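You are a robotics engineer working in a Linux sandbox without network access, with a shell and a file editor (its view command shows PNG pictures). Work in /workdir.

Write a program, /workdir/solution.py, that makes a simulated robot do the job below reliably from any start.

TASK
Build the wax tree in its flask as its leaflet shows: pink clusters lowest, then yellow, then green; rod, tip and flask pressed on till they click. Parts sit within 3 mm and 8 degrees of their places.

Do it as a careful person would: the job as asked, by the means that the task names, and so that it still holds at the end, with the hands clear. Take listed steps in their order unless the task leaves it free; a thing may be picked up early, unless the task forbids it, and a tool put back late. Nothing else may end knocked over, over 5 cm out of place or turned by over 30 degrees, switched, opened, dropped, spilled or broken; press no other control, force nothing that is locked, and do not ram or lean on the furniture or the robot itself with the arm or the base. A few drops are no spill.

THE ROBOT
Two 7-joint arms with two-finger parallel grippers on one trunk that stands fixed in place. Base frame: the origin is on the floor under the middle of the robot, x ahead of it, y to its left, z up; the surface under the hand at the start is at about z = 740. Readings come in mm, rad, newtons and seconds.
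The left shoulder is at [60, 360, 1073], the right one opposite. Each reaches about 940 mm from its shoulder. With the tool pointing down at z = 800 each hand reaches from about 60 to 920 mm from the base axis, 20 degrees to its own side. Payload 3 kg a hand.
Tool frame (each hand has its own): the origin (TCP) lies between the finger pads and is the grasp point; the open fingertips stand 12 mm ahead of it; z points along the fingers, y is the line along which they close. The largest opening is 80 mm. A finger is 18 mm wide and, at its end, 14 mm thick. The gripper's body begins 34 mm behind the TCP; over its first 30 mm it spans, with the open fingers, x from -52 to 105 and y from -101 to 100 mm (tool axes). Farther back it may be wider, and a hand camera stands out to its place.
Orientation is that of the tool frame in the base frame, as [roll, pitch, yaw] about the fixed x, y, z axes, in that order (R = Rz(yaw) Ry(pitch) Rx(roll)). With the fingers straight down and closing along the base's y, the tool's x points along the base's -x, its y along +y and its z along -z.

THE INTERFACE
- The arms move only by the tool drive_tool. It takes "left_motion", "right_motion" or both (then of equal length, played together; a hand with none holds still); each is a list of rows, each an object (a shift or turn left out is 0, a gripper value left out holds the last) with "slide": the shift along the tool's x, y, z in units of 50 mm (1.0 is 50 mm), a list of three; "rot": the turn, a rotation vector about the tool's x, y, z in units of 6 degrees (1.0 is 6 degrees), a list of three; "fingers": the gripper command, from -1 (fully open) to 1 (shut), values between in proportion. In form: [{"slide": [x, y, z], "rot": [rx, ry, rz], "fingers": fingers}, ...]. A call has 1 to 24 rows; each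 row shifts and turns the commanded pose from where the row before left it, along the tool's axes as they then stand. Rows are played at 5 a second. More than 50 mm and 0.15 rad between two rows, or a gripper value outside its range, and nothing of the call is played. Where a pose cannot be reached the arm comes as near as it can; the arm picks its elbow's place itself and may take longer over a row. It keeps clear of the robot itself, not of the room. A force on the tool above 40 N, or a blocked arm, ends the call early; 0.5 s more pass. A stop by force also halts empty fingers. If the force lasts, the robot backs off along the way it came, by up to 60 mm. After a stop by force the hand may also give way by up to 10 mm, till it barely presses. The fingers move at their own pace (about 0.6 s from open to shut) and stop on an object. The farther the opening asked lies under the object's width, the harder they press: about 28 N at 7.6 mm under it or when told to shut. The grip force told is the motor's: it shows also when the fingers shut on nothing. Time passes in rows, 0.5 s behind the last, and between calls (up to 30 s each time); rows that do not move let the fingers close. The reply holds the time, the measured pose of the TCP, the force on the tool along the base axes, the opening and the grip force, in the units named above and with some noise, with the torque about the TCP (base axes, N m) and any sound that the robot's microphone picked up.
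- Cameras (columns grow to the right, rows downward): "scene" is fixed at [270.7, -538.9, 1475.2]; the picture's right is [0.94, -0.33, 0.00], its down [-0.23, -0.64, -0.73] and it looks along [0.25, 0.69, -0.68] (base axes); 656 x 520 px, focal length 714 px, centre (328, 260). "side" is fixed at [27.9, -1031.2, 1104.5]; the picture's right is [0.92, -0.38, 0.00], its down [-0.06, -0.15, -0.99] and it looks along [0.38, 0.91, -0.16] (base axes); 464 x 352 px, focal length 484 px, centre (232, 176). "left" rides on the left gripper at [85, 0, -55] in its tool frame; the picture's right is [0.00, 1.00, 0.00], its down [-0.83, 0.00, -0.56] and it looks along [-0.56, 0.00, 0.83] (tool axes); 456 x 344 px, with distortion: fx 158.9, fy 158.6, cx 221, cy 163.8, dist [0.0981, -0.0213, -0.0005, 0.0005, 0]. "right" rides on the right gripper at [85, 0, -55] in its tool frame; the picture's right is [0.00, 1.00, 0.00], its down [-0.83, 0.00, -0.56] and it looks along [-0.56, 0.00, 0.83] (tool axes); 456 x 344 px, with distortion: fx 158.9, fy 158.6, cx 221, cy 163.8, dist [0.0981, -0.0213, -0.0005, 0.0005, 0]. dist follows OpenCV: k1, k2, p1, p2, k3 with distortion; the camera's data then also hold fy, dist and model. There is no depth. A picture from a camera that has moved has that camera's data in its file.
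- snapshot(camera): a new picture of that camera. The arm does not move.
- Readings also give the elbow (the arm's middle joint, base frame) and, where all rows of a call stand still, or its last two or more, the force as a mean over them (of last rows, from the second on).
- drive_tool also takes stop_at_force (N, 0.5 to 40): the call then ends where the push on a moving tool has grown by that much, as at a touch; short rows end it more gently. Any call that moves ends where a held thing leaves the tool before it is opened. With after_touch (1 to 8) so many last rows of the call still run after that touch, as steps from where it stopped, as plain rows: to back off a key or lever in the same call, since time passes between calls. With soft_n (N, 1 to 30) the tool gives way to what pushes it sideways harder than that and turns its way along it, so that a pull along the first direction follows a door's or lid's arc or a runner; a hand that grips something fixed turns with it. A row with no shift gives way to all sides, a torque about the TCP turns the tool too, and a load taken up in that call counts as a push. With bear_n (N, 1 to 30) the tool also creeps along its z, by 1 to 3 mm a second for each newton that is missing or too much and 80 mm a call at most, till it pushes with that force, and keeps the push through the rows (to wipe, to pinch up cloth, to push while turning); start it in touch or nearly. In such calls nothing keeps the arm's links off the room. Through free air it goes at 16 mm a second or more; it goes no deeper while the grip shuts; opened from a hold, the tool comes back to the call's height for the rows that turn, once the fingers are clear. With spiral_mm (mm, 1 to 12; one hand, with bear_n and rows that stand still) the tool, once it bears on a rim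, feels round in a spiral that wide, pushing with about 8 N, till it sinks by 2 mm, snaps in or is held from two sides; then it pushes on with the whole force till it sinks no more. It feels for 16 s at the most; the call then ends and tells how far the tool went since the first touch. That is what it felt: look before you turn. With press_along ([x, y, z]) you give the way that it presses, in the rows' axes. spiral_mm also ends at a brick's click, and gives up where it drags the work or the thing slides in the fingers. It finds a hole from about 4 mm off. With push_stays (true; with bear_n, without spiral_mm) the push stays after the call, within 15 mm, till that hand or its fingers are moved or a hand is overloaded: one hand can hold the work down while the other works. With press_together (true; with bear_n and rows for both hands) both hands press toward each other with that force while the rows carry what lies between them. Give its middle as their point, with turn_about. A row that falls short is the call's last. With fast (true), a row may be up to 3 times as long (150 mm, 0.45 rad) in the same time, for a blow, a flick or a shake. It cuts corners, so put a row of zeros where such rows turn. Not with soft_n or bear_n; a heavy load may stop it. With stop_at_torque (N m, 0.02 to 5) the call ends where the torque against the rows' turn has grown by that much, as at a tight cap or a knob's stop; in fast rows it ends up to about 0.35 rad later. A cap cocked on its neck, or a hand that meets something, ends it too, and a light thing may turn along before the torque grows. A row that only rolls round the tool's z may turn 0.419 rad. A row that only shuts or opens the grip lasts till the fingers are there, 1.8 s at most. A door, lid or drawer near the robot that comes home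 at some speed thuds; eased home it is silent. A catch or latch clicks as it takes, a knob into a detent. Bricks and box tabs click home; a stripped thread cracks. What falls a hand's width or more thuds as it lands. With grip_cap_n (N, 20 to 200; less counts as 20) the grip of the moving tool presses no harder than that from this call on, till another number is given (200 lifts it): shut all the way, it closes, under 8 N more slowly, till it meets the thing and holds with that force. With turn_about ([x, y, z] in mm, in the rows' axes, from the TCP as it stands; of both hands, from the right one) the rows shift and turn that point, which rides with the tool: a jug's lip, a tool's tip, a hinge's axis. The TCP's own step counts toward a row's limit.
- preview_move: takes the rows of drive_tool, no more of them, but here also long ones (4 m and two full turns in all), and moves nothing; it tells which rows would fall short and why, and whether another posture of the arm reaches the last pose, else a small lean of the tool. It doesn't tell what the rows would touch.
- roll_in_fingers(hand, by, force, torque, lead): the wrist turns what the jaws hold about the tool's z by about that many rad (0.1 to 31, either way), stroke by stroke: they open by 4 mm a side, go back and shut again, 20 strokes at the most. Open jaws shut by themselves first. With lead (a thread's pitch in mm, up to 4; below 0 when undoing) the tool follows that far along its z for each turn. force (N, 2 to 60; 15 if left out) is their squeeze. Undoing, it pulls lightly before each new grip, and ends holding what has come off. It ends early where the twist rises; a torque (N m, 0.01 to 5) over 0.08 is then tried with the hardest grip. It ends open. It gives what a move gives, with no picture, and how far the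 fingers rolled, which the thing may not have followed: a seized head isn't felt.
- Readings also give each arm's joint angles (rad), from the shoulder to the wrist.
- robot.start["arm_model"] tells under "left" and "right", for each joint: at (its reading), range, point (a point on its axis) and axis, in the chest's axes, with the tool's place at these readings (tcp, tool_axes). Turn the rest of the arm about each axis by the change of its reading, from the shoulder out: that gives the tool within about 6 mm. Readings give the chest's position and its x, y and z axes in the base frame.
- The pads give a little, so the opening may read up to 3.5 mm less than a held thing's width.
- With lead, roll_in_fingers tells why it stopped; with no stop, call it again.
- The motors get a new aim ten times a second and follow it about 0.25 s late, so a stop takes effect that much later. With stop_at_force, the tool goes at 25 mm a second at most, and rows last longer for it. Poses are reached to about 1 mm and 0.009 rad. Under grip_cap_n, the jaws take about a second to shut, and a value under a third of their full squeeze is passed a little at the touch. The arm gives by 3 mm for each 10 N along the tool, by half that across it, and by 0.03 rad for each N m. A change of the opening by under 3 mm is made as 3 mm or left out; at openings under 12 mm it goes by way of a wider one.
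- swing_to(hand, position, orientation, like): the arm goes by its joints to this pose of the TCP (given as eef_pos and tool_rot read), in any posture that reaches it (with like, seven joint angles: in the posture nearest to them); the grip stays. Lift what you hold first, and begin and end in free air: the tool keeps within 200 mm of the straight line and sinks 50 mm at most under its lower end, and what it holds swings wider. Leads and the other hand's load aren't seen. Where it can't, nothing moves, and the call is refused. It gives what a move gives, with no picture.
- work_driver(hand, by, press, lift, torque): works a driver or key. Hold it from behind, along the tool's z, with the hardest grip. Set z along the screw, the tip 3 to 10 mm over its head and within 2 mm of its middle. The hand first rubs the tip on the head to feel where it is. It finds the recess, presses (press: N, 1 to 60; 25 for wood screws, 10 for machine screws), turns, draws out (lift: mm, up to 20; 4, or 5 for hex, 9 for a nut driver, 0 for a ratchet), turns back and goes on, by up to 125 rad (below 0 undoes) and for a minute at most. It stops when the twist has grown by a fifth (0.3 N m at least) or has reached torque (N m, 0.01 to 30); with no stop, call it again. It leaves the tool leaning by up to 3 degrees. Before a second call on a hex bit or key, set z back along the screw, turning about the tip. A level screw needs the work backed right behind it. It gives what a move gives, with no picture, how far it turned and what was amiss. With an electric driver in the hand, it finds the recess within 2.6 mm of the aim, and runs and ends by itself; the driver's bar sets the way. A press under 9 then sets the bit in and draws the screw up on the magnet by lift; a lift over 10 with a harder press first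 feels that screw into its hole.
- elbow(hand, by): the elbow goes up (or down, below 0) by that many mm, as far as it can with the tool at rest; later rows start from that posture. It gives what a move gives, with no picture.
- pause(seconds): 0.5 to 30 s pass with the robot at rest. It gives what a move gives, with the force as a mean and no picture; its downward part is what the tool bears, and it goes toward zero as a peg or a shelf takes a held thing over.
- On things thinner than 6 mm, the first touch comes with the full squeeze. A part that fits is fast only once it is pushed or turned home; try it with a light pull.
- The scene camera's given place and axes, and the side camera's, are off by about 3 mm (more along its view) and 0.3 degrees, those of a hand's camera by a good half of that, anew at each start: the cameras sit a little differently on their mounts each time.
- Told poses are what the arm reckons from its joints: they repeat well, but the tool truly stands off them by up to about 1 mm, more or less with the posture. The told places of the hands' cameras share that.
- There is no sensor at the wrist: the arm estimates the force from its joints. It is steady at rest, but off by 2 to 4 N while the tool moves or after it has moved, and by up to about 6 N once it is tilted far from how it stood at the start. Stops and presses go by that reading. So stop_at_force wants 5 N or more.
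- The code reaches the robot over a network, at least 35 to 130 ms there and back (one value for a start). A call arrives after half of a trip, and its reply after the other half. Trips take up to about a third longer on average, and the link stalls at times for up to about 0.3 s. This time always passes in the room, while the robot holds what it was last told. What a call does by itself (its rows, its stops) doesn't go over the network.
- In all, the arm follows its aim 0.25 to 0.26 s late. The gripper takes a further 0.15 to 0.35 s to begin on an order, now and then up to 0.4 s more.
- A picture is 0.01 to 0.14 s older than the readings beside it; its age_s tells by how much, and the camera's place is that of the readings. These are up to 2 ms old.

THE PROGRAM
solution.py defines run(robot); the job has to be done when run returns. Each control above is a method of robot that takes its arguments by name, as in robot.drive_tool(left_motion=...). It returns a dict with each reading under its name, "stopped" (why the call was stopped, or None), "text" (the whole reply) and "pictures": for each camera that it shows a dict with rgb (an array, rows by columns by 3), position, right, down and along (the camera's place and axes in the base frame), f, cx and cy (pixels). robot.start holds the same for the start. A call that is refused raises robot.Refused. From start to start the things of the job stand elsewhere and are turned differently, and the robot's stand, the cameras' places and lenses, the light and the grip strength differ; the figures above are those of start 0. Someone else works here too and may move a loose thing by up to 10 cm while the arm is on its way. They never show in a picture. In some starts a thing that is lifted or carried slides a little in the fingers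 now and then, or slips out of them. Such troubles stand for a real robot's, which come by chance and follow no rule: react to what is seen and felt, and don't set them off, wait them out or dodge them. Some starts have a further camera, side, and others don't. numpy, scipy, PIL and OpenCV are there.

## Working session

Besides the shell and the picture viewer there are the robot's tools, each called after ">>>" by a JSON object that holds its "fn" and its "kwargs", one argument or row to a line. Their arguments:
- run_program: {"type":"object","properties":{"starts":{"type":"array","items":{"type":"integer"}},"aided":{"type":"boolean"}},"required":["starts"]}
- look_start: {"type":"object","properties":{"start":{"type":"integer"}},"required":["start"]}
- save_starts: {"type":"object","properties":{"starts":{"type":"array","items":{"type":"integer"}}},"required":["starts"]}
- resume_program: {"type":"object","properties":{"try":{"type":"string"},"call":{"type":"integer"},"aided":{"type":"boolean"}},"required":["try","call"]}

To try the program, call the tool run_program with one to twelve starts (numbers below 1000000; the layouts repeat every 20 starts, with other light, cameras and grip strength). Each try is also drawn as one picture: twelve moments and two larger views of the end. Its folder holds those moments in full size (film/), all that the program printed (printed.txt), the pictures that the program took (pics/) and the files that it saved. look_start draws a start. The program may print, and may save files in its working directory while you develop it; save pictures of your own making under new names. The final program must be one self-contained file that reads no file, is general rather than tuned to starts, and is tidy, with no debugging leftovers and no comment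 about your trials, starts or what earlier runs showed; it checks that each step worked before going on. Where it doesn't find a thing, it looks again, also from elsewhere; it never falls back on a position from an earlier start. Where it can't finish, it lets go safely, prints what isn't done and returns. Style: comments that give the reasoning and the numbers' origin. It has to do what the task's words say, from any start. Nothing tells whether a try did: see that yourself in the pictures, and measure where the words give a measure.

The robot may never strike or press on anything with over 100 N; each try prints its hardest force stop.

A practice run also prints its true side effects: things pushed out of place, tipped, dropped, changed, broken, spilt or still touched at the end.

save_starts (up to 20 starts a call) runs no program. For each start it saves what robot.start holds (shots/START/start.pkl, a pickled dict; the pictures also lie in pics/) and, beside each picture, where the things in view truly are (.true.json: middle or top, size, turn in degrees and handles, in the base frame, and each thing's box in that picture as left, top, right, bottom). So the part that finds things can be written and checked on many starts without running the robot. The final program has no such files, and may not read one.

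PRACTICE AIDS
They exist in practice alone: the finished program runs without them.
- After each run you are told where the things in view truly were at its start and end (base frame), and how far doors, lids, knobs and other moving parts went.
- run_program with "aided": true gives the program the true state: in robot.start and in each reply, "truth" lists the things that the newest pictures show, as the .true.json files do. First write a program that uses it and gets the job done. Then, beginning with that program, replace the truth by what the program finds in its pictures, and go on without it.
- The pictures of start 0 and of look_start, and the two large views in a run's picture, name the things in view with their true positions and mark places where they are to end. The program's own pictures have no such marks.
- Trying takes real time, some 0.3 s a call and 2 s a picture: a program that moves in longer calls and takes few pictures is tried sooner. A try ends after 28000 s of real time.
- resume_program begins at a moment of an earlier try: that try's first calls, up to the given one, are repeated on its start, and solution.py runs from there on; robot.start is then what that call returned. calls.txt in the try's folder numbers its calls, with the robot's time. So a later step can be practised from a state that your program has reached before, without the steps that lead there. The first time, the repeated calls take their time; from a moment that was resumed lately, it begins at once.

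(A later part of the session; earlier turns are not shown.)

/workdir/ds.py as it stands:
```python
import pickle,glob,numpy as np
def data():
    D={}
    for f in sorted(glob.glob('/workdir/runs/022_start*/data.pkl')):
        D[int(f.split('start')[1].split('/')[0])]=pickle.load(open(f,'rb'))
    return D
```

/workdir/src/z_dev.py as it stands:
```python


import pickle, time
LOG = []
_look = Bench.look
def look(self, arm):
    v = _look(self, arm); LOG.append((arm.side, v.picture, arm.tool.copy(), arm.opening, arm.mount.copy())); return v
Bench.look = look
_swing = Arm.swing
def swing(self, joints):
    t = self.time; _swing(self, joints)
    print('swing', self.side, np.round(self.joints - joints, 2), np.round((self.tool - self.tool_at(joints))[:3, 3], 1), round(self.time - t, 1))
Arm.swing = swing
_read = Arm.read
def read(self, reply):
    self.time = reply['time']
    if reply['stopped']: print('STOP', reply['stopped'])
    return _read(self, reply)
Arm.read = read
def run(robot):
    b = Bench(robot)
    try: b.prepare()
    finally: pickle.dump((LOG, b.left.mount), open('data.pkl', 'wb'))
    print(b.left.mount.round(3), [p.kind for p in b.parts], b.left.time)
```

View /workdir/v/a.png

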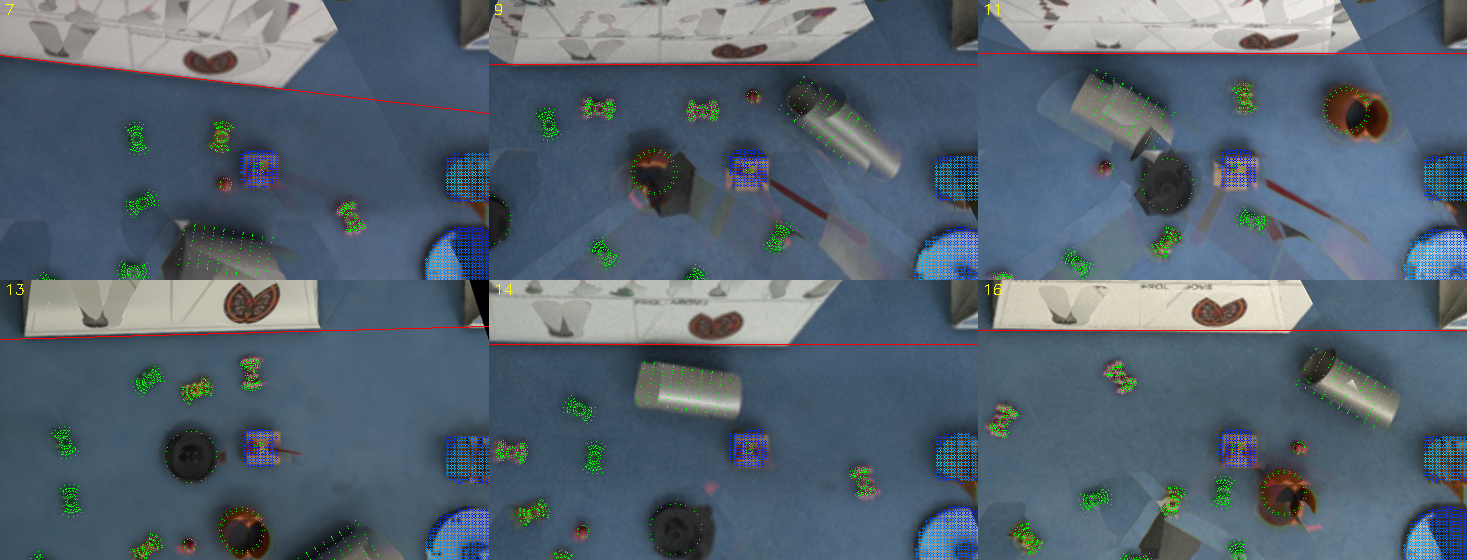

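```bash
cd /workdir && cat mk.sh && cat src/a_head.py src/b_shapes.py src/c_vision.py
```

```text
#!/bin/sh
# mk.sh [dev]: builds solution.py from src
cd /workdir; cat src/[a-y]_*.py > solution.py; [ "$1" = dev ] && cat src/z_dev.py >> solution.py; python3 -m py_compile solution.py
"""Builds the wax tree in its flask, in the order of the leaflet.

    1 base   2 rod, pressed in   3 two pink   4 two yellow   5 four green clusters,
    each a quarter turn from the one below   6 tip, pressed on   7 flask, pressed on   8 sleeve

Parts are found by fitting their outlines to the hand camera's pictures. Every grip is chosen from
many by its clearance from the other things, and every step is looked at before the next begins.
Lengths are in mm and angles in rad, in the base frame unless a comment says otherwise.
"""
import itertools
from typing import NamedTuple

import cv2
import numpy as np
from scipy import ndimage, optimize, stats
from scipy.spatial import ConvexHull, cKDTree
from scipy.spatial.transform import Rotation

TABLE = 740.0                      # height of the table top, given with the robot
UP = np.array([0.0, 0.0, 1.0])
DOWN = np.diag([-1.0, 1.0, -1.0])  # tool axes with the fingers down, closing along the base's y
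deg = np.radians


class Unfinished(Exception):
    """The job cannot go on."""


def turn(vector):
    return Rotation.from_rotvec(vector).as_matrix()


def turn_of(matrix):
    return Rotation.from_matrix(matrix).as_rotvec()


def wrap(angle, period=2 * np.pi):
    return (angle + period / 2) % period - period / 2


def pose(position, axes=np.eye(3)):
    frame = np.eye(4)
    frame[:3, :3], frame[:3, 3] = axes, position
    return frame


def shifted(frame, shift):
    return pose(shift) @ frame


def place(frame, points):
    return points @ frame[:3, :3].T + frame[:3, 3]


def yaw_of(frame):
    return np.arctan2(frame[1, 0], frame[0, 0])


def hand_axes(yaw, pitch=0.0):
    """Fingers down and turned by yaw; a pitch above 0 leans the hand so that its camera rises."""
    return turn(yaw * UP) @ DOWN @ turn([0, pitch, 0])


# ---------------------------------------------------------------------------------------- shapes
# A shape is a list of convex pieces, each given by its corners. The sizes are measured on the
# parts' coloured outlines. A part's origin is the middle of its foot; a cluster's long axis is its x.

def circle(radius, z, count=20):
    angles = np.arange(count) * 2 * np.pi / count
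    return np.stack([radius * np.cos(angles), radius * np.sin(angles), np.full(count, z)], 1)


def cylinder(radius, foot, top, count=20):
    return np.vstack([circle(radius, foot, count), circle(radius, top, count)])


def lathed(profile, count):
    """A round body from (radius, height) pairs, in short pieces that bend with the lens."""
    return [np.vstack([circle(*low, count), circle(*high, count)])
            for low, high in zip(profile, profile[1:])]


def tube(outer, inner, height, count):
    rings = np.stack([circle(r, z, count) for r in (outer, inner) for z in (0, height)], 1)
    return [np.vstack([rings[i - 1], rings[i]]) for i in range(count)]


def box(xs, ys, zs):
    return np.array(list(itertools.product(xs, ys, zs)), float)


def upright_disc(middle, radius, thickness):
    return cylinder(radius, -thickness / 2, thickness / 2, 12)[:, [0, 2, 1]] + middle


def ball(middle, radius):
    return np.vstack([circle(radius * np.cos(a), radius * np.sin(a), 10)
                      for a in deg([-70, -35, 0, 35, 70])]) + middle


def cluster(pattern, angles):
    """A hub with a fan of like patterns on either side."""
    return tube(8.5, 5.75, 11, 12) + [piece @ turn(deg(side + angle) * UP).T
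                                      for side in (0, 180) for angle in angles for piece in pattern]


STALK = box((8, 14), (-0.8, 0.8), (4.7, 6.3))
HOOK = [box((9, 14.2), (-1.2, 1.2), (0.6, 10.7)), box((13, 17.6), (-1.1, 1.1), (1, 4.5)),
        box((17, 23), (-0.2, 0.2), (3.4, 4))]
HUB, ROD_LENGTH, FLASK_LENGTH, FLASK_RADIUS = 11.0, 111.0, 126.0, 30.0
CLUSTERS = ('pink', 'yellow', 'green')
SHAPES = {
    'pink': cluster([STALK, ball([17.6, 0, 6], 5.8)], (-31, 0, 31)),
    'yellow': cluster([STALK, upright_disc([17.4, 0, 6.1], 4.6, 2.7)], (-35, -11.7, 11.7, 35)),
    'green': cluster(HOOK, (-35, -17.5, 0, 17.5, 35)),
    'base': [cylinder(36.6, 2.2, 14.8, 32)],
    'rod': [cylinder(7.3, 10, 15.3)] + lathed([(4.85, z) for z in np.arange(14, 103, HUB)]
                                              + [(4.85, 107.5), (3.5, ROD_LENGTH)], 12),
    'tip': [cylinder(8.2, 0, 12.3)],
    'flask': lathed([(FLASK_RADIUS, z) for z in np.linspace(0, FLASK_LENGTH, 10)], 28),
    'sleeve': tube(32.3, 28.8, 34, 24),
}


def finger_shape(opening):
    """The two fingers in the tool's axes: a pad, and an arm that slopes out to the body."""
    finger = [box((-9, 9), (0, 14), (-6, 12)),
              np.vstack([box((-9, 9), (1, 15), (-4,)), box((-11, 11), (8, 27), (-34,))])]
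    return [(piece + [0, opening / 2, 0]) * [1, side, 1] for piece in finger for side in (1, -1)]


BODY = [np.vstack([box((-18, 18), (-102, 102), (-34,)), box((-31, 31), (-102, 102), (-80, -100))]),
        box((-52, -28), (-15, 15), (-82, -45)),                                  # plug
        box((74, 110), (-18, 18), (-82, -46)),                                   # camera
        np.vstack([box((25,), (-9, 9), (-99, -91)), box((80,), (-9, 9), (-74, -66))]),  # its stalk
        box((-30, 30), (0, 90), (-150, -110)),                                   # wrist socket
        cylinder(48, -265, -100, 8)]                                             # wrist


# ---------------------------------------------------------------------------------------- vision
# Colours are told by their tint against the table's: (log red/green, log blue/green) less that of
# the table in the same picture, which takes out the light and the camera's cast. For each wax or
# rubber colour: the range of the tint's direction in degrees, and the strengths over which a pixel
# goes from table to part. Measured tints: pink (0.7, 0), red (1.35, -0.3), orange (1, -1),
# yellow (0.45, -1.3), green (-0.55, -0.7), and GREY for steel, black rubber and the walls.
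TINTS = {'pink': (-25, 25, 0.25, 0.6), 'rod': (-30, 10, 0.4, 1.0), 'tip': (-30, 10, 0.4, 1.0),
         'sleeve': (-56, -32, 0.45, 0.95), 'yellow': (-92, -54, 0.35, 0.9),
         'green': (-165, -102, 0.15, 0.65)}
GREY = np.array([0.26, -0.22])
ALIKE = [{'pink', 'rod', 'tip'}, {'base', 'flask'}]    # too near in tint to be told apart at an edge


def ramp(value, low, high):
    return np.clip((value - low) / (high - low), 0, 1).astype(np.float32)


class Part:
    """A part of the kit and where it is. state: 'loose', 'held' or 'built'."""

    def __init__(self, kind, frame, shape=None):
        self.kind, self.frame, self.state = kind, frame, 'loose'
        self.shape = SHAPES[kind] if shape is None else shape

    def corners(self):
        return place(self.frame, np.vstack(self.shape))

    def middle(self):
        own = np.vstack(self.shape)
        return place(self.frame, (own.min(0) + own.max(0)) / 2)


class View:
    """One picture of a hand camera, with the fingers masked."""

    def __init__(self, picture, tool, opening, mount):
        self.picture, self.masks, self.scenery = picture, {}, []
        self.size = np.array(picture['rgb'].shape[1::-1])
        self.remount(mount)
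        hand = [place(tool, piece) for piece in finger_shape(opening)]
        self.open = cv2.dilate(self.draw(hand), np.ones((5, 5))) == 0
        palm = self.project(place(tool, box((18,), (-100, -50, 0, 50, 100), (-34,))))
        self.open[int(palm[:, 1].min()) - 6:] = False

        # The table is the commonest bluish tint among what lies below the camera.
        logs = np.log(picture['rgb'].astype(np.float32) + 4)
        tint, shade = logs[..., [0, 2]] - logs[..., 1:2], logs.mean(2)
        bluish = self.open & (tint[..., 1] - tint[..., 0] > 0.12) & (tint[..., 1] > 0.02)
        bluish = bluish if bluish.any() else self.open
        counts, us, vs = np.histogram2d(*tint[bluish].T, bins=60, range=[[-0.8, 0.4], [-0.4, 0.8]])
        i, j = np.unravel_index(ndimage.gaussian_filter(counts, 1).argmax(), counts.shape)
        table = self.open & (np.linalg.norm(tint - [us[i] + 0.01, vs[j] + 0.01], axis=2) < 0.08)
        table = table if table.any() else bluish
        self.tint = tint - np.median(tint[table], axis=0)
        self.shade = shade - np.median(shade[table])

    def remount(self, mount):
        """mount: the camera's shift and turn from its told place, in its own axes."""
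        told = np.array([self.picture[name] for name in ('right', 'down', 'along')], float)
        self.position = np.asarray(self.picture['position']) + mount[:3] @ told
        self.axes = turn(mount[3:]) @ told

    def project(self, points):
        camera = self.picture
        local = (points - self.position) @ self.axes.T
        # What lies far outside the picture is drawn in to where the lens model still holds.
        depth = np.maximum(local[..., 2], np.hypot(local[..., 0], local[..., 1]) / 1.9 + 1e-6)
        x, y = local[..., 0] / depth, local[..., 1] / depth
        k1, k2, p1, p2, k3 = camera.get('dist', np.zeros(5))
        rr = x * x + y * y
        gain = 1 + rr * (k1 + rr * (k2 + rr * k3))
        x, y = (x * gain + 2 * p1 * x * y + p2 * (rr + 2 * x * x),
                y * gain + p1 * (rr + 2 * y * y) + 2 * p2 * x * y)
        return np.stack([camera['f'] * x + camera['cx'],
                         camera.get('fy', camera['f']) * y + camera['cy']], -1)

    def draw(self, pieces, corner=(0, 0), size=None, fine=1):
        """How far the pieces cover each pixel of a window, drawn `fine` times finer."""
        width, height = self.size if size is None else size
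        canvas = np.zeros((height * fine, width * fine), np.uint8)
        if pieces:
            pixels = (self.project(np.vstack(pieces)) - corner + 0.5) * fine - 0.5
            pixels = np.round(pixels * 16).astype(np.int32)
            for piece in np.split(pixels, np.cumsum([len(piece) for piece in pieces])[:-1]):
                cv2.fillConvexPoly(canvas, cv2.convexHull(piece), 255, shift=4)
        canvas = cv2.resize(canvas, (int(width), int(height)), interpolation=cv2.INTER_AREA)
        return canvas.astype(np.float32) / 255

    def mask(self, kind):
        """For each pixel, from 0 to 1, how far it has the colour of that kind of part."""
        if kind not in self.masks:
            strength = np.linalg.norm(self.tint, axis=2)
            if kind in TINTS:
                first, last, low, high = TINTS[kind]
                hue = np.degrees(np.arctan2(self.tint[..., 1], self.tint[..., 0]))
                mask = ramp(strength, low, high) * ramp(np.minimum(hue - first, last - hue), -2, 3)
                if kind == 'pink':      # red is a stronger pink that leans to yellow
                    mask *= 1 - ramp(strength, 0.9, 1.1) * ramp(hue, -4, -8)
            elif kind == 'table':
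                mask = ramp(strength, 0.16, 0.08)
            else:
                grey = ramp(np.linalg.norm(self.tint - GREY, axis=2), 0.27, 0.13)
                mask = grey * ramp(self.shade, -0.15, -0.4) if kind == 'base' else grey
            self.masks[kind] = mask * self.open
        return self.masks[kind]

    def sample(self, image, points):
        """The image's values where the points show; 0 outside of it."""
        pixels = self.project(points)
        return ndimage.map_coordinates(image.astype(np.float32),
                                       [pixels[..., 1], pixels[..., 0]], order=1)


class Window:
    """The piece of a view round one part, without what may hide the part or be taken for it."""

    def __init__(self, view, part, others, reach):
        self.view, self.shape = view, part.shape
        corners = part.corners()
        pixels = view.project(corners)
        self.scale = view.picture['f'] / np.linalg.norm(part.middle() - view.position)   # px a mm
        border = reach * self.scale + 4
        self.corner = np.clip(pixels.min(0) - border, 0, view.size - 2).astype(int)
        end = np.clip(pixels.max(0) + border, self.corner + 2, view.size).astype(int)
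        self.size = end - self.corner
        self.fine = int(np.clip(320 // self.size.max(), 2, 5))
        alike = next((kinds for kinds in ALIKE if part.kind in kinds), {part.kind})
        hiding = [place(other.frame, piece) for other in others if other is not part
                  and (other.kind in alike or other.corners()[:, 2].max() > corners[:, 2].min() + 3)
                  for piece in other.shape]
        if part.kind not in TINTS:
            hiding += view.scenery      # the wall and the leaflet are grey too
        area = np.s_[self.corner[1]:end[1], self.corner[0]:end[0]]
        hidden = cv2.dilate(view.draw(hiding, self.corner, self.size), np.ones((5, 5))) > 0
        self.known = (view.open[area] & ~hidden).astype(np.float32)
        self.colour = view.mask(part.kind)[area] * self.known
        whole = np.ptp(pixels, axis=0).prod()
        framed = np.ptp(np.clip(pixels, 0, view.size), axis=0).prod() / max(whole, 1)
        outline = self.outline(part.frame)
        self.seen = framed * (outline * self.known).sum() / max(outline.sum(), 1)

    def outline(self, frame):
        return self.view.draw([place(frame, piece) for piece in self.shape],
                              self.corner, self.size, self.fine)

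    def misfit(self, frame, blur):
        return cv2.GaussianBlur(self.outline(frame) * self.known - self.colour, (0, 0), blur).ravel()

    def overlap(self, frame):
        """Common area of outline and colour over their mean area: 1 for a perfect fit."""
        drawn, colour = (cv2.GaussianBlur(image, (0, 0), 1.0)
                         for image in (self.outline(frame) * self.known, self.colour))
        return 2 * np.minimum(drawn, colour).sum() / max(drawn.sum() + colour.sum(), 1)


def fit(part, views, others, free='xyw', reach=6.0):
    """Moves the part till its outline covers its colour in the views. Returns the overlap,
    or None where no view shows enough of it.

    free: x, y, z for shifts along and u, v, w for turns about the base axes.
    reach: about how far the part may be off.
    """
    windows = [Window(view, part, others, reach) for view in views]
    windows = [window for window in windows if window.seen > 0.3]
    if not windows:
        return None
    scale = max(window.scale for window in windows)
    middle, radius = part.middle(), np.ptp(part.corners(), axis=0).max() / 2
    # A step of one unit moves the outline by about half a pixel.
    units = np.diag([1, 1, 1, 1 / radius, 1 / radius, 1 / radius]) * 0.5 / scale
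    units = units[['xyzuvw'.index(name) for name in free]]

    def moved(steps):
        change = steps @ units
        return pose(middle + change[:3], turn(change[3:])) @ shifted(part.frame, -middle)

    def misfit(steps, blur):
        return np.concatenate([window.misfit(moved(steps), blur) for window in windows])

    steps = np.zeros(len(free))
    for blur in (max(1.5, reach * scale / 2), 1.0):       # Gauss-Newton, blurred at first
        for _ in range(6):
            rest = misfit(steps, blur)
            slopes = np.stack([misfit(steps + unit, blur) - misfit(steps - unit, blur)
                               for unit in np.eye(len(free))], 1) / 2
            normal = slopes.T @ slopes
            step = np.linalg.solve(normal + np.eye(len(free)) * (1e-3 * normal.max() + 1e-6),
                                   -slopes.T @ rest)
            steps += np.clip(step, -4 * blur, 4 * blur)
            if np.abs(step).max() < 0.15 * blur:
                break
    part.frame = moved(steps)
    return float(np.average([window.overlap(part.frame) for window in windows],
                            weights=[window.seen * window.scale for window in windows]))


def calibrate(views, parts):
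    """The camera's offset on its mount: that which makes the views agree on the small parts."""
    marks = [part for part in parts if part.kind in ('pink', 'yellow', 'green', 'tip')]
    sightings = []
    for view, (index, mark) in itertools.product(views, enumerate(marks)):
        probe = Part(mark.kind, mark.frame)
        others = [part for part in parts if part is not mark]
        if Window(view, probe, others, 0).seen > 0.95 and fit(probe, [view], others, 'xy') > 0.6:
            sightings.append((view, index, view.project(probe.middle())))
    middles = np.array([mark.middle() for mark in marks])

    def misfit(values):
        for view in views:
            view.remount(values[:6])
        points = middles + np.pad(values[6:].reshape(-1, 2), ((0, 0), (0, 1)))
        errors = [(view.project(points[index]) - pixel) / 0.3 for view, index, pixel in sightings]
        # The mount is told to be off by some 2 mm and 0.2 degrees.
        return np.concatenate(errors + [values[:3] / 2, values[3:6] / deg(0.3), values[6:] / 10])

    return optimize.least_squares(misfit, np.zeros(6 + 2 * len(marks)), loss='soft_l1',
                                  x_scale='jac').x[:6]
```

```bash
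cd /workdir && cat src/d_room.py src/e_arm.py
```

```text
# ------------------------------------------------------------------------------------------ room
CELL = 5.0
GRID = np.stack(np.meshgrid(np.arange(150, 1150, CELL), np.arange(-550, 800, CELL), [0.0],
                            indexing='ij'), -1)[:, :, 0]
LEAFLET_SLOPE = deg(61.5)       # the leaflets stand like tents, with their faces at this slope
# The least overlap of a find. True ones give 0.7 to 0.95; the other kit's grey plate gives a
# flask up to 0.8, so that needs more.
SURE = {**dict.fromkeys(SHAPES, 0.55), 'base': 0.7, 'flask': 0.83}
KIT_WIDTH = 800.0               # this kit lies within that of the table's left end; another follows


class Room:
    """What stays where it is: the table's edges, the wall, the leaflets and other people's things."""

    def __init__(self, views):
        ground = GRID + TABLE * UP
        free = np.max([view.sample(view.mask('table'), ground) for view in views], axis=0) > 0.5
        xs, ys = GRID[:, 0, 0], GRID[0, :, 1]
        rows = np.flatnonzero(free[:, (ys > 0) & (ys < 400)].mean(1) > 0.5)
        if len(rows) < 40:
            raise Unfinished('the table is not in view')
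        self.front = xs[rows[0]]
        self.left = ys[np.flatnonzero(free[rows[5]:rows[35]].mean(0) > 0.5)[-1]]

        # The leaflet is 420 wide, so its foot hides over half of a band of 700 along the wall.
        band = (ys < self.left) & (ys > self.left - 700)
        foot = rows[35] + np.argmax(free[rows[35]:, band].mean(1) < 0.55)
        strip = free[foot - 7:foot + 7, band]
        edge = strip[0] & ~strip[-1]
        across, depth = ys[band][edge], xs[foot - 7] + CELL * (strip[:, edge].sum(0) - 0.5)
        self.foot = np.poly1d(stats.theilslopes(depth, across, method='joint')[:2])

        # Half-spaces n.p + d > 0 in which the robot has to stay; the wall is 15 beyond the table.
        face = np.array([-1, self.foot[1], 1 / np.tan(LEAFLET_SLOPE)])
        self.walls = np.array([[0, -1, 0, self.left + 15],
                               np.append(face, self.foot[0] - face[2] * TABLE) / np.linalg.norm(face)])
        self.things = np.zeros((0, 3))

    def inside(self, points, margin=0.0):
        x, y = points[..., 0], points[..., 1]
        return (x > self.front + margin) & (x < self.foot(y) - margin) & (y < self.left - margin)

    def scenery(self):
        """Tiles of the table's plane beyond the leaflets' foot and beyond the left edge."""
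        tiles = [box((self.foot(y) - 4, self.foot(y) + 200), (y - 25, y + 25), (TABLE,))
                 for y in np.arange(-500, self.left, 50)]
        return tiles + [box((x - 25, x + 25), (self.left, self.left + 150), (TABLE,))
                        for x in np.arange(self.front, 1100, 50)]

    def map_things(self, views, parts):
        """The tops of all that is neither table nor kit: columns end where a view sees past them."""
        kit = [cv2.dilate(view.draw([part.corners() for part in parts]), np.ones((7, 7))) > 0 for view in views]
        columns = GRID[self.inside(GRID, 15)] + TABLE * UP
        tops = []
        for height in np.arange(2, 200, 6):
            points = columns + height * UP
            past = np.max([view.sample(view.mask('table'), points) for view in views], axis=0)
            strange = np.sum([view.sample(view.open & ~known, points)
                              for view, known in zip(views, kit)], axis=0)
            solid = (past < 0.5) & (strange > 1.5)
            if height > 2:
                tops.append(points[~solid] - 3 * UP)
            columns = columns[solid]
        self.things = np.vstack(tops + [columns + 200 * UP])


def candidates(kind, views, room, count):
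    """Places on the table where the views agree on the colour of that kind."""
    heights, radius = {'rod': ((35, 55, 75, 95, 115), 4), 'flask': ((30,), 24), 'base': ((6,), 28),
                       'sleeve': ((17,), 32), 'tip': ((8,), 6)}.get(kind, ((6,), 14))
    colour, shown = (sum(view.sample(image(view), GRID + (TABLE + height) * UP)
                         for view in views for height in heights)
                     for image in (lambda view: view.mask(kind), lambda view: view.open))
    area = room.inside(GRID, 5) & (GRID[..., 1] > room.left - KIT_WIDTH)
    agreed = np.where(room.inside(GRID), colour / np.maximum(shown, 1), 0)
    score = ndimage.gaussian_filter(agreed, 0.6 * radius / CELL)
    peaks = area & (score == ndimage.maximum_filter(score, 7)) & (score > 0.12)
    return GRID[peaks][np.argsort(-score[peaks])[:count]] + TABLE * UP


def postures(kind, spot):
    """The ways in which a part of that kind may stand or lie at the spot."""
    yaws = [turn(yaw * UP) for yaw in deg(np.arange(0, 180, 22.5))]
    if kind == 'flask':
        lying = [axes @ turn([0, np.pi / 2, 0]) for axes in yaws]
        return [pose(spot)] + [pose(spot + FLASK_RADIUS * UP - axes[:, 2] * FLASK_LENGTH / 2, axes)
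                               for axes in lying]
    if kind == 'rod':
        return [pose(spot + 10 * UP)]       # its holder's floor is 10 thick
    return [pose(spot, axes) for axes in (yaws if kind in CLUSTERS else yaws[:1])]


def free_axes(part):
    """What a fit can tell of a part on the table: a round part that stands has no turn to it."""
    return 'xyw' if part.kind in CLUSTERS or abs(part.frame[2, 2]) < 0.5 else 'xy'


def find(kind, count, views, room, others):
    """Up to `count` parts of that kind, the best fits first."""
    found = []
    for spot in candidates(kind, views, room, count + 3):
        part = Part(kind, pose(spot))
        windows = [Window(view, part, others, 70 if kind == 'flask' else 15) for view in views]
        part.frame = max(postures(kind, spot),
                         key=lambda frame: sum(window.overlap(frame) for window in windows))
        fit(part, views, others, free_axes(part), 12)
        windows = [Window(view, part, others, 12) for view in views]
        overlaps = [window.overlap(part.frame) for window in windows if window.seen > 0.55]
        if len(overlaps) > 1 and np.mean(overlaps) > SURE[kind] and room.inside(part.middle(), 5):
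            found.append((np.mean(overlaps), part))
    parts = []
    for _, part in sorted(found, key=lambda entry: -entry[0]):
        if all(np.linalg.norm(part.middle() - other.middle()) > 20 for other in parts):
            parts.append(part)
    return parts[:count]


# ------------------------------------------------------------------------------------------- arm
class Retry(Exception):
    """Something is not as it was thought to be: look round again and begin the step anew."""


class Arm:
    """One arm: its kinematics, its moves, its jaws and what they hold."""

    def __init__(self, robot, side):
        self.robot, self.side = robot, side
        model = robot.start['arm_model'][side]
        chest = pose(robot.start['chest position'], np.transpose(robot.start['chest axes']))
        self.zero, self.limits = np.array(model['at']), np.array(model['range'])
        self.axes = np.array(model['axis']) @ chest[:3, :3].T
        self.axes /= np.linalg.norm(self.axes, axis=1, keepdims=True)
        self.pivots = place(chest, np.array(model['point']))
        self.zero_tool = chest @ pose(model['tcp'], Rotation.from_matrix(
            np.transpose(model['tool_axes'])).as_matrix())
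        self.mount = np.zeros(6)    # the camera's offset, see calibrate()
        self.load = {}              # held part -> its frame in the tool's axes
        self.clicked = False
        self.read(robot.start)

    def links(self, joints):
        """How each link has moved from where the arm's model has it."""
        frames, frame = [], np.eye(4)
        for axes, pivot in zip(turn(self.axes * (joints - self.zero)[:, None]), self.pivots):
            frame = frame @ pose(pivot - axes @ pivot, axes)
            frames.append(frame)
        return frames

    def tool_at(self, joints):
        return self.links(joints)[-1] @ self.zero_tool

    def forearm(self, joints):
        """Middles of two balls of 55 that hold the forearm's end, which bulges to its left."""
        return place(self.links(joints)[4], self.pivots[5] + np.outer([0, 80], self.axes[5]))

    def solve(self, tool):
        """Joint angles for the tool's pose with the elbow straight up, or None if out of reach."""
        offset = tool[:3, 3] - self.pivots[0]
        bearing = np.arctan2(offset[1], offset[0])
        roll = np.arctan2(-tool[0, 1], tool[1, 1]) - bearing
        joints = np.array([-bearing, 0.4, 0, 1.9, 0, 0.9, roll])
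        used = [0, 1, 3, 4, 5, 6]       # the third joint swings the elbow sideways, so it stays 0
        for _ in range(40):
            links = self.links(joints)
            now = links[-1] @ self.zero_tool
            error = np.append((tool - now)[:3, 3] / 300, turn_of(tool[:3, :3] @ now[:3, :3].T))
            if np.abs(error).max() < 3e-4:
                break
            axes = np.array([links[i][:3, :3] @ self.axes[i] for i in used])
            levers = now[:3, 3] - [place(links[i], self.pivots[i]) for i in used]
            slopes = np.hstack([np.cross(axes, levers) / 300, axes])
            step = np.linalg.solve(slopes @ slopes.T + 1e-3 * np.eye(6), slopes @ error)
            joints[used] += step / max(1, np.abs(step).max() / 0.4)
        else:
            return None
        joints[6] = wrap(joints[6] - self.limits[6].mean()) + self.limits[6].mean()
        within = np.all((joints > self.limits[:, 0] + 0.12) & (joints < self.limits[:, 1] - 0.12))
        # The arm is fully stretched at an elbow of 0.47; with the forearm rolled far it moves badly.
        return joints if within and joints[3] > 0.58 and abs(joints[4]) < 1.5 else None

    def read(self, reply):
        axes = Rotation.from_euler('xyz', reply[self.side + '_tool_rot']).as_matrix()
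        self.tool = pose(reply[self.side + '_eef_pos'], axes)
        self.joints = np.array(reply[self.side + '_joint angles'])
        self.opening = reply[self.side + '_gripper_width']
        self.squeeze = reply[self.side + '_grip_force']
        self.clicked |= any(line.startswith('heard') and ('snap' in line or 'click' in line)
                            for line in reply['text'].splitlines())
        for part, hold in self.load.items():
            part.frame = self.tool @ hold
        return reply['stopped']

    def hold(self, parts):
        self.load = {part: np.linalg.inv(self.tool) @ part.frame for part in parts}

    def drive(self, rows, **options):
        """Plays the rows; returns why they were stopped, or None."""
        for first in range(0, len(rows), 24):
            motion = {self.side + '_motion': rows[first:first + 24]}
            stopped = self.read(self.robot.drive_tool(**motion, **options))
            if stopped:
                return stopped
        return None

    def slide(self, target, pace=20.0, **options):
        """Goes straight to the pose, `pace` mm a row, and comes to rest there.

        The rows are reckoned from the measured pose, so a second slide takes out what the first
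        one left. Returns why the move was stopped, or None.
        """
        shift, axes = (target - self.tool)[:3, 3], self.tool[:3, :3]
        swing = turn_of(axes.T @ target[:3, :3])
        count = int(np.ceil(max(np.linalg.norm(shift) / pace, np.linalg.norm(swing) / 0.1, 1)))
        rows = [{'slide': ((axes @ turn(swing * i / count)).T @ shift / count / 50).tolist(),
                 'rot': (swing / count / deg(6)).tolist()} for i in range(count)]
        return self.drive(rows + [{}], **options)

    def go(self, target, pace=20.0, within=3.0, **options):
        """A slide that has to end within that many mm of the pose."""
        for _ in range(4):
            stopped = self.slide(target, pace, **options)
            if stopped:
                raise Retry(stopped)
            miss = np.linalg.norm((target - self.tool)[:3, 3])
            if max(miss, 60 * np.linalg.norm(turn_of(target[:3, :3].T @ self.tool[:3, :3]))) < within:
                return
        if miss > within + 1.5:
            raise Retry(f'the {self.side} hand stays {miss:.0f} mm short of its aim')

    def swing(self, joints):
        """Goes by the joints, which unlike rows leaves the elbow where it was planned."""
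        target = self.tool_at(joints)
        try:
            stopped = self.read(self.robot.swing_to(
                hand=self.side, position=target[:3, 3].tolist(), like=joints.tolist(),
                orientation=Rotation.from_matrix(target[:3, :3]).as_euler('xyz').tolist()))
        except self.robot.Refused:
            stopped = None
            for between in np.linspace(self.joints, joints, 5)[1:]:
                stopped = stopped or self.slide(self.tool_at(between), 30)
        if stopped:
            raise Retry(stopped)

    def jaws(self, opening):
        row = {'fingers': float(np.clip(1 - opening / 40, -1, 1))}
        if self.drive([row]):       # a stop may have halted the fingers
            self.drive([row])

    def pinch(self, width):
        """Grips wax with 1 to 4 N. Returns whether the jaws met it.

        Wax cracks under the 20 N that come once the opening asked is 1 mm under its width. The
        jaws' least step is 3 mm, though, and is made for an order of 2: so from 2 mm over the
        width an order for just the width takes them in by that 1 mm without asking for it.
        """
        for attempt in range(4):
            self.jaws(width + 2.0 - 0.4 * attempt)
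            if self.squeeze < 1.0:
                self.jaws(max(self.opening - 2.2, width - 0.7 - 0.3 * attempt))
            if self.squeeze >= 0.7:
                return True
            self.jaws(width + 6)
        return False
```

```bash
cd /workdir && cat src/f_plan.py src/g_bench.py src/z_dev.py; cat t8.py; cat tb.py
```

```text
# -------------------------------------------------------------------------------------- planning
# Where the jaws meet a cluster: its length as they read it, and the turns from its long axis at
# which they close on the tips of its patterns just as they do along that axis.
SPANS = {'pink': (46.2, (0, -32, 32)), 'yellow': (45.0, (0, -24, 24)),
         'green': (46.8, (0, -17.5, 17.5, -35, 35))}
HUB_WIDTH = 16.55
YAWS = deg(np.arange(0, 360, 15))


class Grip(NamedTuple):
    """A way to take a part. One that is not direct is only good for putting it down elsewhere."""
    cost: float
    tool: np.ndarray
    width: float
    direct: bool
    opening: float


def grips(part):
    """All ways to take the part where it is."""
    foot, middle, kind = part.frame[:3, 3], part.middle(), part.kind

    def grip(cost, point, at, yaw, pitch, width, direct=None):
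        """The tool turned so, with its point `at` on the part's `point`."""
        axes = hand_axes(yaw, deg(pitch))
        direct = pitch == 0 if direct is None else direct
        return Grip(cost + abs(pitch) / 5 + 20 * (not direct), pose(point - axes @ at, axes), width,
                    direct, min(width + (9 if kind in CLUSTERS else 18), 80))

    if kind in CLUSTERS:
        length, turns = SPANS[kind]
        for yaw in yaw_of(part.frame) + np.array([0, np.pi]):
            for off, pitch in itertools.product(turns, (0, 8, -8, 15)):    # fingertips 3 off the table
                yield grip(abs(off) / 10, foot + (3 + abs(pitch) / 16) * UP, (0, 0, 12),
                           yaw + deg(90 + off), pitch, length)
            if kind != 'green':     # the green hooks would wedge on an upright pad
                yield grip(6, foot + 3 * UP, (0, 0, 12), yaw, 0, HUB_WIDTH)
            for pitch in (25, 35):  # only the pads' corners, 4 deep on the hub
                yield grip(0, foot + 7 * UP, (-4, 0, 12), yaw, pitch, HUB_WIDTH)
    elif kind == 'flask' and abs(part.frame[2, 2]) < 0.5:
        for end in (part.frame[:3, 2], -part.frame[:3, 2]):
            yaw = np.arctan2(end[1], end[0])
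            # Leaning out over one end, the hand can stand the flask up by leaning the other way.
            for pitch in (45, 35, 25):
                yield grip((45 - pitch) / 3, middle + 50 * end, (0, 0, 2), yaw, pitch, 60, False)
            for pitch in (0, 15):
                yield grip(40, middle, (0, 0, 6), yaw, pitch, 60, False)
    elif kind == 'flask':
        # Closing across the last grip, whose jaws have centred the flask the other way.
        for yaw in YAWS:
            yield grip(8 * abs(np.cos(yaw)), foot + 118 * UP, (0, 0, 0), yaw_of(part.frame) + yaw, 0, 60)
    else:
        # The rod is taken by its top and the soft sleeve by its wall.
        height, at, width, pitches = {
            'rod': (93, (0, 0, 0), 10, (0,)), 'tip': (5, (0, 0, 12), 16.6, (0, 15, 30)),
            'base': (5, (0, 0, 12), 73, (0, 15)), 'sleeve': (34, (0, 30.5, 0), 5, (0, 15))}[kind]
        for yaw, pitch in itertools.product(YAWS, pitches):
            yield grip(0, foot + height * UP, at, yaw, pitch, width)


def hand_pieces(opening, load):
    """(piece in the tool's axes, room that it needs) for the hand and what it holds."""
    near = finger_shape(opening) + [place(hold, np.vstack(part.shape)) for part, hold in load.items()]
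    return [(piece, 2.5) for piece in near] + [(piece, 7.0) for piece in BODY]


def wall_gap(arm, joints, tool, pieces, room):
    """Room to spare toward the wall and the leaflet, for the hand and the forearm."""
    normals, offsets = room.walls[:, :3].T, room.walls[:, 3]
    corners = place(tool, np.vstack([piece for piece, _ in pieces]))
    return min((corners @ normals + offsets).min() - 7,
               (arm.forearm(joints) @ normals + offsets).min() - 55 - 7)


def clearance(arm, tool, opening, load, room, tops):
    """Room to spare, in mm, for the hand to come straight down to the pose; below 0 it can't.

    tops: points on all that it must not touch.
    """
    joints = arm.solve(tool)
    if joints is None:
        return -np.inf
    pieces = hand_pieces(opening, load)
    gap = min(wall_gap(arm, joints, tool, pieces, room),
              place(tool, np.vstack(BODY))[:, 2].min() - TABLE - 7)
    for piece, margin in pieces:
        corners = place(tool, piece)
        near = tops[np.all((tops > corners.min(0) - 25), axis=1)
                    & np.all(tops[:, :2] < corners[:, :2].max(0) + 25, axis=1)]
        if gap >= 0 and len(near):
            faces = ConvexHull(np.vstack([corners, corners + 400 * UP])).equations
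            gap = min(gap, (near @ faces[:, :3].T + faces[:, 3]).max(1).min() - margin)
    return gap


def cheapest(options, gap_of):
    """Of (cost, option) pairs the one that is cheapest once tight room counts; None if none fits."""
    best, least = None, np.inf
    for cost, option in sorted(options, key=lambda pair: pair[0]):
        if cost >= least:
            break
        gap = gap_of(option)
        cost += max(0, 10 - gap)
        if gap >= 0 and cost < least:
            best, least = option, cost
    return best


# ----------------------------------------------------------------------------------------- bench
KIT = {'rod': 1, 'base': 1, 'sleeve': 1, 'flask': 1, 'pink': 2, 'tip': 1, 'yellow': 2, 'green': 4}
PARKED = {'left': pose([330, 330, 1120], DOWN), 'right': pose([300, -480, 1120], DOWN)}
MIDDLE = {'left': pose([450, 150, 1080], DOWN), 'right': pose([450, -200, 1080], DOWN)}
# Two rows of views, from over the leaflet's top (1005) and no nearer the wall than the shoulder.
SURVEY = ([pose([420, y, 1045], hand_axes(0, deg(20))) for y in (340, 120, -100)]
          + [pose([620, y, 1035], hand_axes(0, deg(10))) for y in (-80, 130, 340)])
TOUCH = 8.0     # N: the least force stop that the arm's own estimate doesn't set off


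class Bench:
    """The two arms and what they know of the table: looking, moving about, taking and leaving."""

    def __init__(self, robot):
        self.robot = robot
        self.left, self.right = Arm(robot, 'left'), Arm(robot, 'right')
        self.room, self.parts = None, []

    def of(self, kind=None, state=None):
        return [part for part in self.parts if kind in (None, part.kind) and state in (None, part.state)]

    def tops(self, without=()):
        """Points on everything that stands on the table."""
        return np.vstack([self.room.things] + [part.corners() for part in self.parts
                                               if part not in without and part.state != 'held'])

    # -- moving about

    def lowest(self, arm, tool):
        pieces = hand_pieces(80, arm.load)
        return place(tool, np.vstack([piece for piece, _ in pieces]))[:, 2].min()

    def ceiling(self):
        """The height above which all is free, save the leaflet and the wall."""
        if not self.parts:
            return TABLE + 200
        tops = self.tops()
        return max(tops[tops[:, 1] > self.room.left - KIT_WIDTH, 2].max(), TABLE + 120) + 12

    def hover(self, arm, tool):
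        """The pose straight over this one at which hand and load clear everything."""
        return shifted(tool, max(0, self.ceiling() + 20 - self.lowest(arm, tool)) * UP)

    def rise(self, arm):
        target = self.hover(arm, arm.tool)
        if target[2, 3] > arm.tool[2, 3] + 3:
            arm.go(target, 30, within=8)

    def way_is_free(self, arm, postures):
        pieces, ceiling = hand_pieces(80, arm.load), self.ceiling()
        for start, end in zip(postures, postures[1:]):
            for joints in np.linspace(start, end, 16)[1:-1]:
                tool = arm.tool_at(joints)
                if self.lowest(arm, tool) < ceiling or (
                        self.room and wall_gap(arm, joints, tool, pieces, self.room) < 0):
                    return False
        return True

    def travel(self, arm, tool):
        """Goes up, across, and to rest over the pose. The other arm is put out of the way first."""
        other = self.right if arm is self.left else self.left
        if np.linalg.norm((other.tool - PARKED[other.side])[:3, 3]) > 50 and tool is not PARKED[arm.side]:
            self.travel(other, PARKED[other.side])
        self.rise(arm)
        target = self.hover(arm, tool)
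        goal = arm.solve(target)
        if goal is None:
            raise Retry(f'the {arm.side} hand cannot get over its aim')
        way = [goal]
        if not self.way_is_free(arm, [arm.joints, goal]):       # turn the hand in mid-air instead
            middle = arm.solve(MIDDLE[arm.side])[:6]
            way = [np.append(middle, arm.joints[6]), np.append(middle, goal[6]), goal]
        for joints in way:
            arm.swing(joints)
        arm.go(target)

    # -- looking

    def look(self, arm):
        picture = self.robot.snapshot(camera=arm.side)['pictures'][arm.side]
        view = View(picture, arm.tool, arm.opening, arm.mount)
        view.scenery = self.room.scenery() if self.room else []
        return view

    def views(self, tools):
        views = []
        for tool in tools:
            self.travel(self.left, tool)
            views.append(self.look(self.left))
        return views

    def find_kit(self, views):
        parts = []
        for kind, count in KIT.items():
            parts += find(kind, count, views, self.room, parts)
        return parts

    def prepare(self):
        """Maps the room, finds the kit and learns how the left camera sits."""
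        views = self.views(SURVEY)
        self.room = Room(views)
        for view in views:
            view.scenery = self.room.scenery()
        self.parts = self.find_kit(views)
        small = np.array([part.middle() for part in self.parts if part.kind in CLUSTERS])
        spot = np.clip(np.median(small, axis=0), [self.room.front + 120, 100, 0],
                       [self.room.foot(200) - 130, self.room.left - 230, TABLE])
        close = self.views([pose(spot, hand_axes(yaw)) for yaw in deg([60, -30, -120])])
        self.left.mount = calibrate(views + close, self.parts)
        self.parts = self.find_kit(views + close)
        self.room.map_things(views + close, self.parts)


import pickle, time
LOG = []
_look = Bench.look
def look(self, arm):
    v = _look(self, arm); LOG.append((arm.side, v.picture, arm.tool.copy(), arm.opening, arm.mount.copy())); return v
Bench.look = look
_swing = Arm.swing
def swing(self, joints):
    t = self.time; _swing(self, joints)
    print('swing', self.side, np.round(self.joints - joints, 2), np.round((self.tool - self.tool_at(joints))[:3, 3], 1), round(self.time - t, 1))
Arm.swing = swing
_read = Arm.read
def read(self, reply):
    self.time = reply['time']
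    if reply['stopped']: print('STOP', reply['stopped'])
    return _read(self, reply)
Arm.read = read
def run(robot):
    b = Bench(robot)
    try: b.prepare()
    finally: pickle.dump((LOG, b.left.mount), open('data.pkl', 'wb'))
    print(b.left.mount.round(3), [p.kind for p in b.parts], b.left.time)
exec(open('tb.py').read())
class R: pass
def mkroom(n,T):
    s=pickle.load(open(f'shots/{n}/start.pkl','rb')); r=R(); r.start=s
    rod=[p for p in tparts(T) if p.kind=='rod'][0].middle()
    room=Room.__new__(Room); room.front=rod[0]-318; room.left=rod[1]+512; room.foot=np.poly1d([0,rod[0]+(130 if n==7 else 146)])
    face=np.array([-1,0,1/np.tan(LEAFLET_SLOPE)])
    room.walls=np.array([[0,-1,0,room.left+15],np.append(face,room.foot[0]-face[2]*TABLE)/np.linalg.norm(face)])
    g=lambda x0,x1,y0,y1,z:[(rod[0]+x,rod[1]+y,z) for x in np.arange(x0,x1+1,5) for y in np.arange(y0,y1+1,5)]
    room.things=np.array(g(-25,25,-25,25,765)+g(-50,25,-390,-262,835)+g(-210,-85,-365,-235,775),float)
    return r,room
if __name__=='__main__':
  L=pickle.load(open('layouts.pkl','rb'))
  for n in range(20):
    t0=time.time(); r,room=mkroom(n,L[n]); arms=[Arm(r,'left'),Arm(r,'right')]; P=tparts(L[n]); out=''
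    if n==0:
        a=arms[0]; q=np.array([-0.68,0.31,0.7,1.92,-0.39,0.66,-2.76]); print(a.tool_at(q)[:3,3],a.forearm(q))
    base=[p for p in P if p.kind=='base'][0]
    for k in ['rod','pink','pink','yellow','yellow']+['green']*4+['tip','flask','sleeve']:
        best=None
        opts=[(g.cost+30*i,(arm,p,g)) for i,arm in enumerate(arms) for p in P if p.kind==k and p.state=='loose' for g in grips(p)]
        tops={p:np.vstack([room.things]+[q.corners() for q in P if q is not p]) for p in P}
        gap=lambda o:clearance(o[0],o[2].tool,o[2].opening,{},room,tops[o[1]])
        b=cheapest(opts,gap)
        p=b[1] if b else [p for p in P if p.kind==k and p.state=='loose'][0]
        out+=' %s:%s'%(k[0]+k[-1],'NONE' if b is None else '%s%.0f/%.0f'%('R'*(b[0].side=='right'),b[2].cost,min(99,gap(b))))
        if b is None:
            print('   ',k,p.middle(),np.degrees(yaw_of(p.frame)).round(),sorted([(round(gap(o),1),o[0].side[0],round(c)) for c,o in opts if gap(o)>-1e9],reverse=True)[:5],'unblock by',[q.kind for q in P if q is not p and any(clearance(o[0],o[2].tool,o[2].opening,{},room,np.vstack([room.things]+[x.corners() for x in P if x is not p and x is not q and not(q.state==x.state=='built')]))>0 for c,o in opts) and (q.state=='loose' or q.kind=='rod')])
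        p.state='built'; p.frame=pose(base.frame[:3,3]+UP*dict(rod=6,tip=109,flask=6,sleeve=120).get(k,60))
    print(n,out,round(time.time()-t0,1))
import glob,time
for f in sorted(glob.glob('/workdir/src/[a-y]_*.py')): exec(compile(open(f).read(),f,'exec'))
from ds import *
np.set_printoptions(precision=2,suppress=True,linewidth=170)
KIND={'bead':'pink','disc':'yellow','earring':'green','sprue base':'base','sprue rod':'rod','wax tip':'tip','casting':'flask','flask sleeve':'sleeve'}
def tpart(t):
    k=[v for n,v in KIND.items() if t['name'].startswith(n)]
    if not k: return None
    k=k[0]; c=np.array(t['centre'],float); R=turn(deg(t['yaw'])*UP)
    if k=='flask' and t['tilt']>45:
        R=R@turn([0,np.pi/2,0]); return Part(k,pose(c-R[:,2]*63,R))
    return Part(k,pose([c[0],c[1],t['foot_top_z'][0]],R))
def tparts(T): return [p for p in map(tpart,T) if p]
def mkview(o,mount=np.zeros(6)): return View(o[2],pose(*o[4]),o[5],mount)
```

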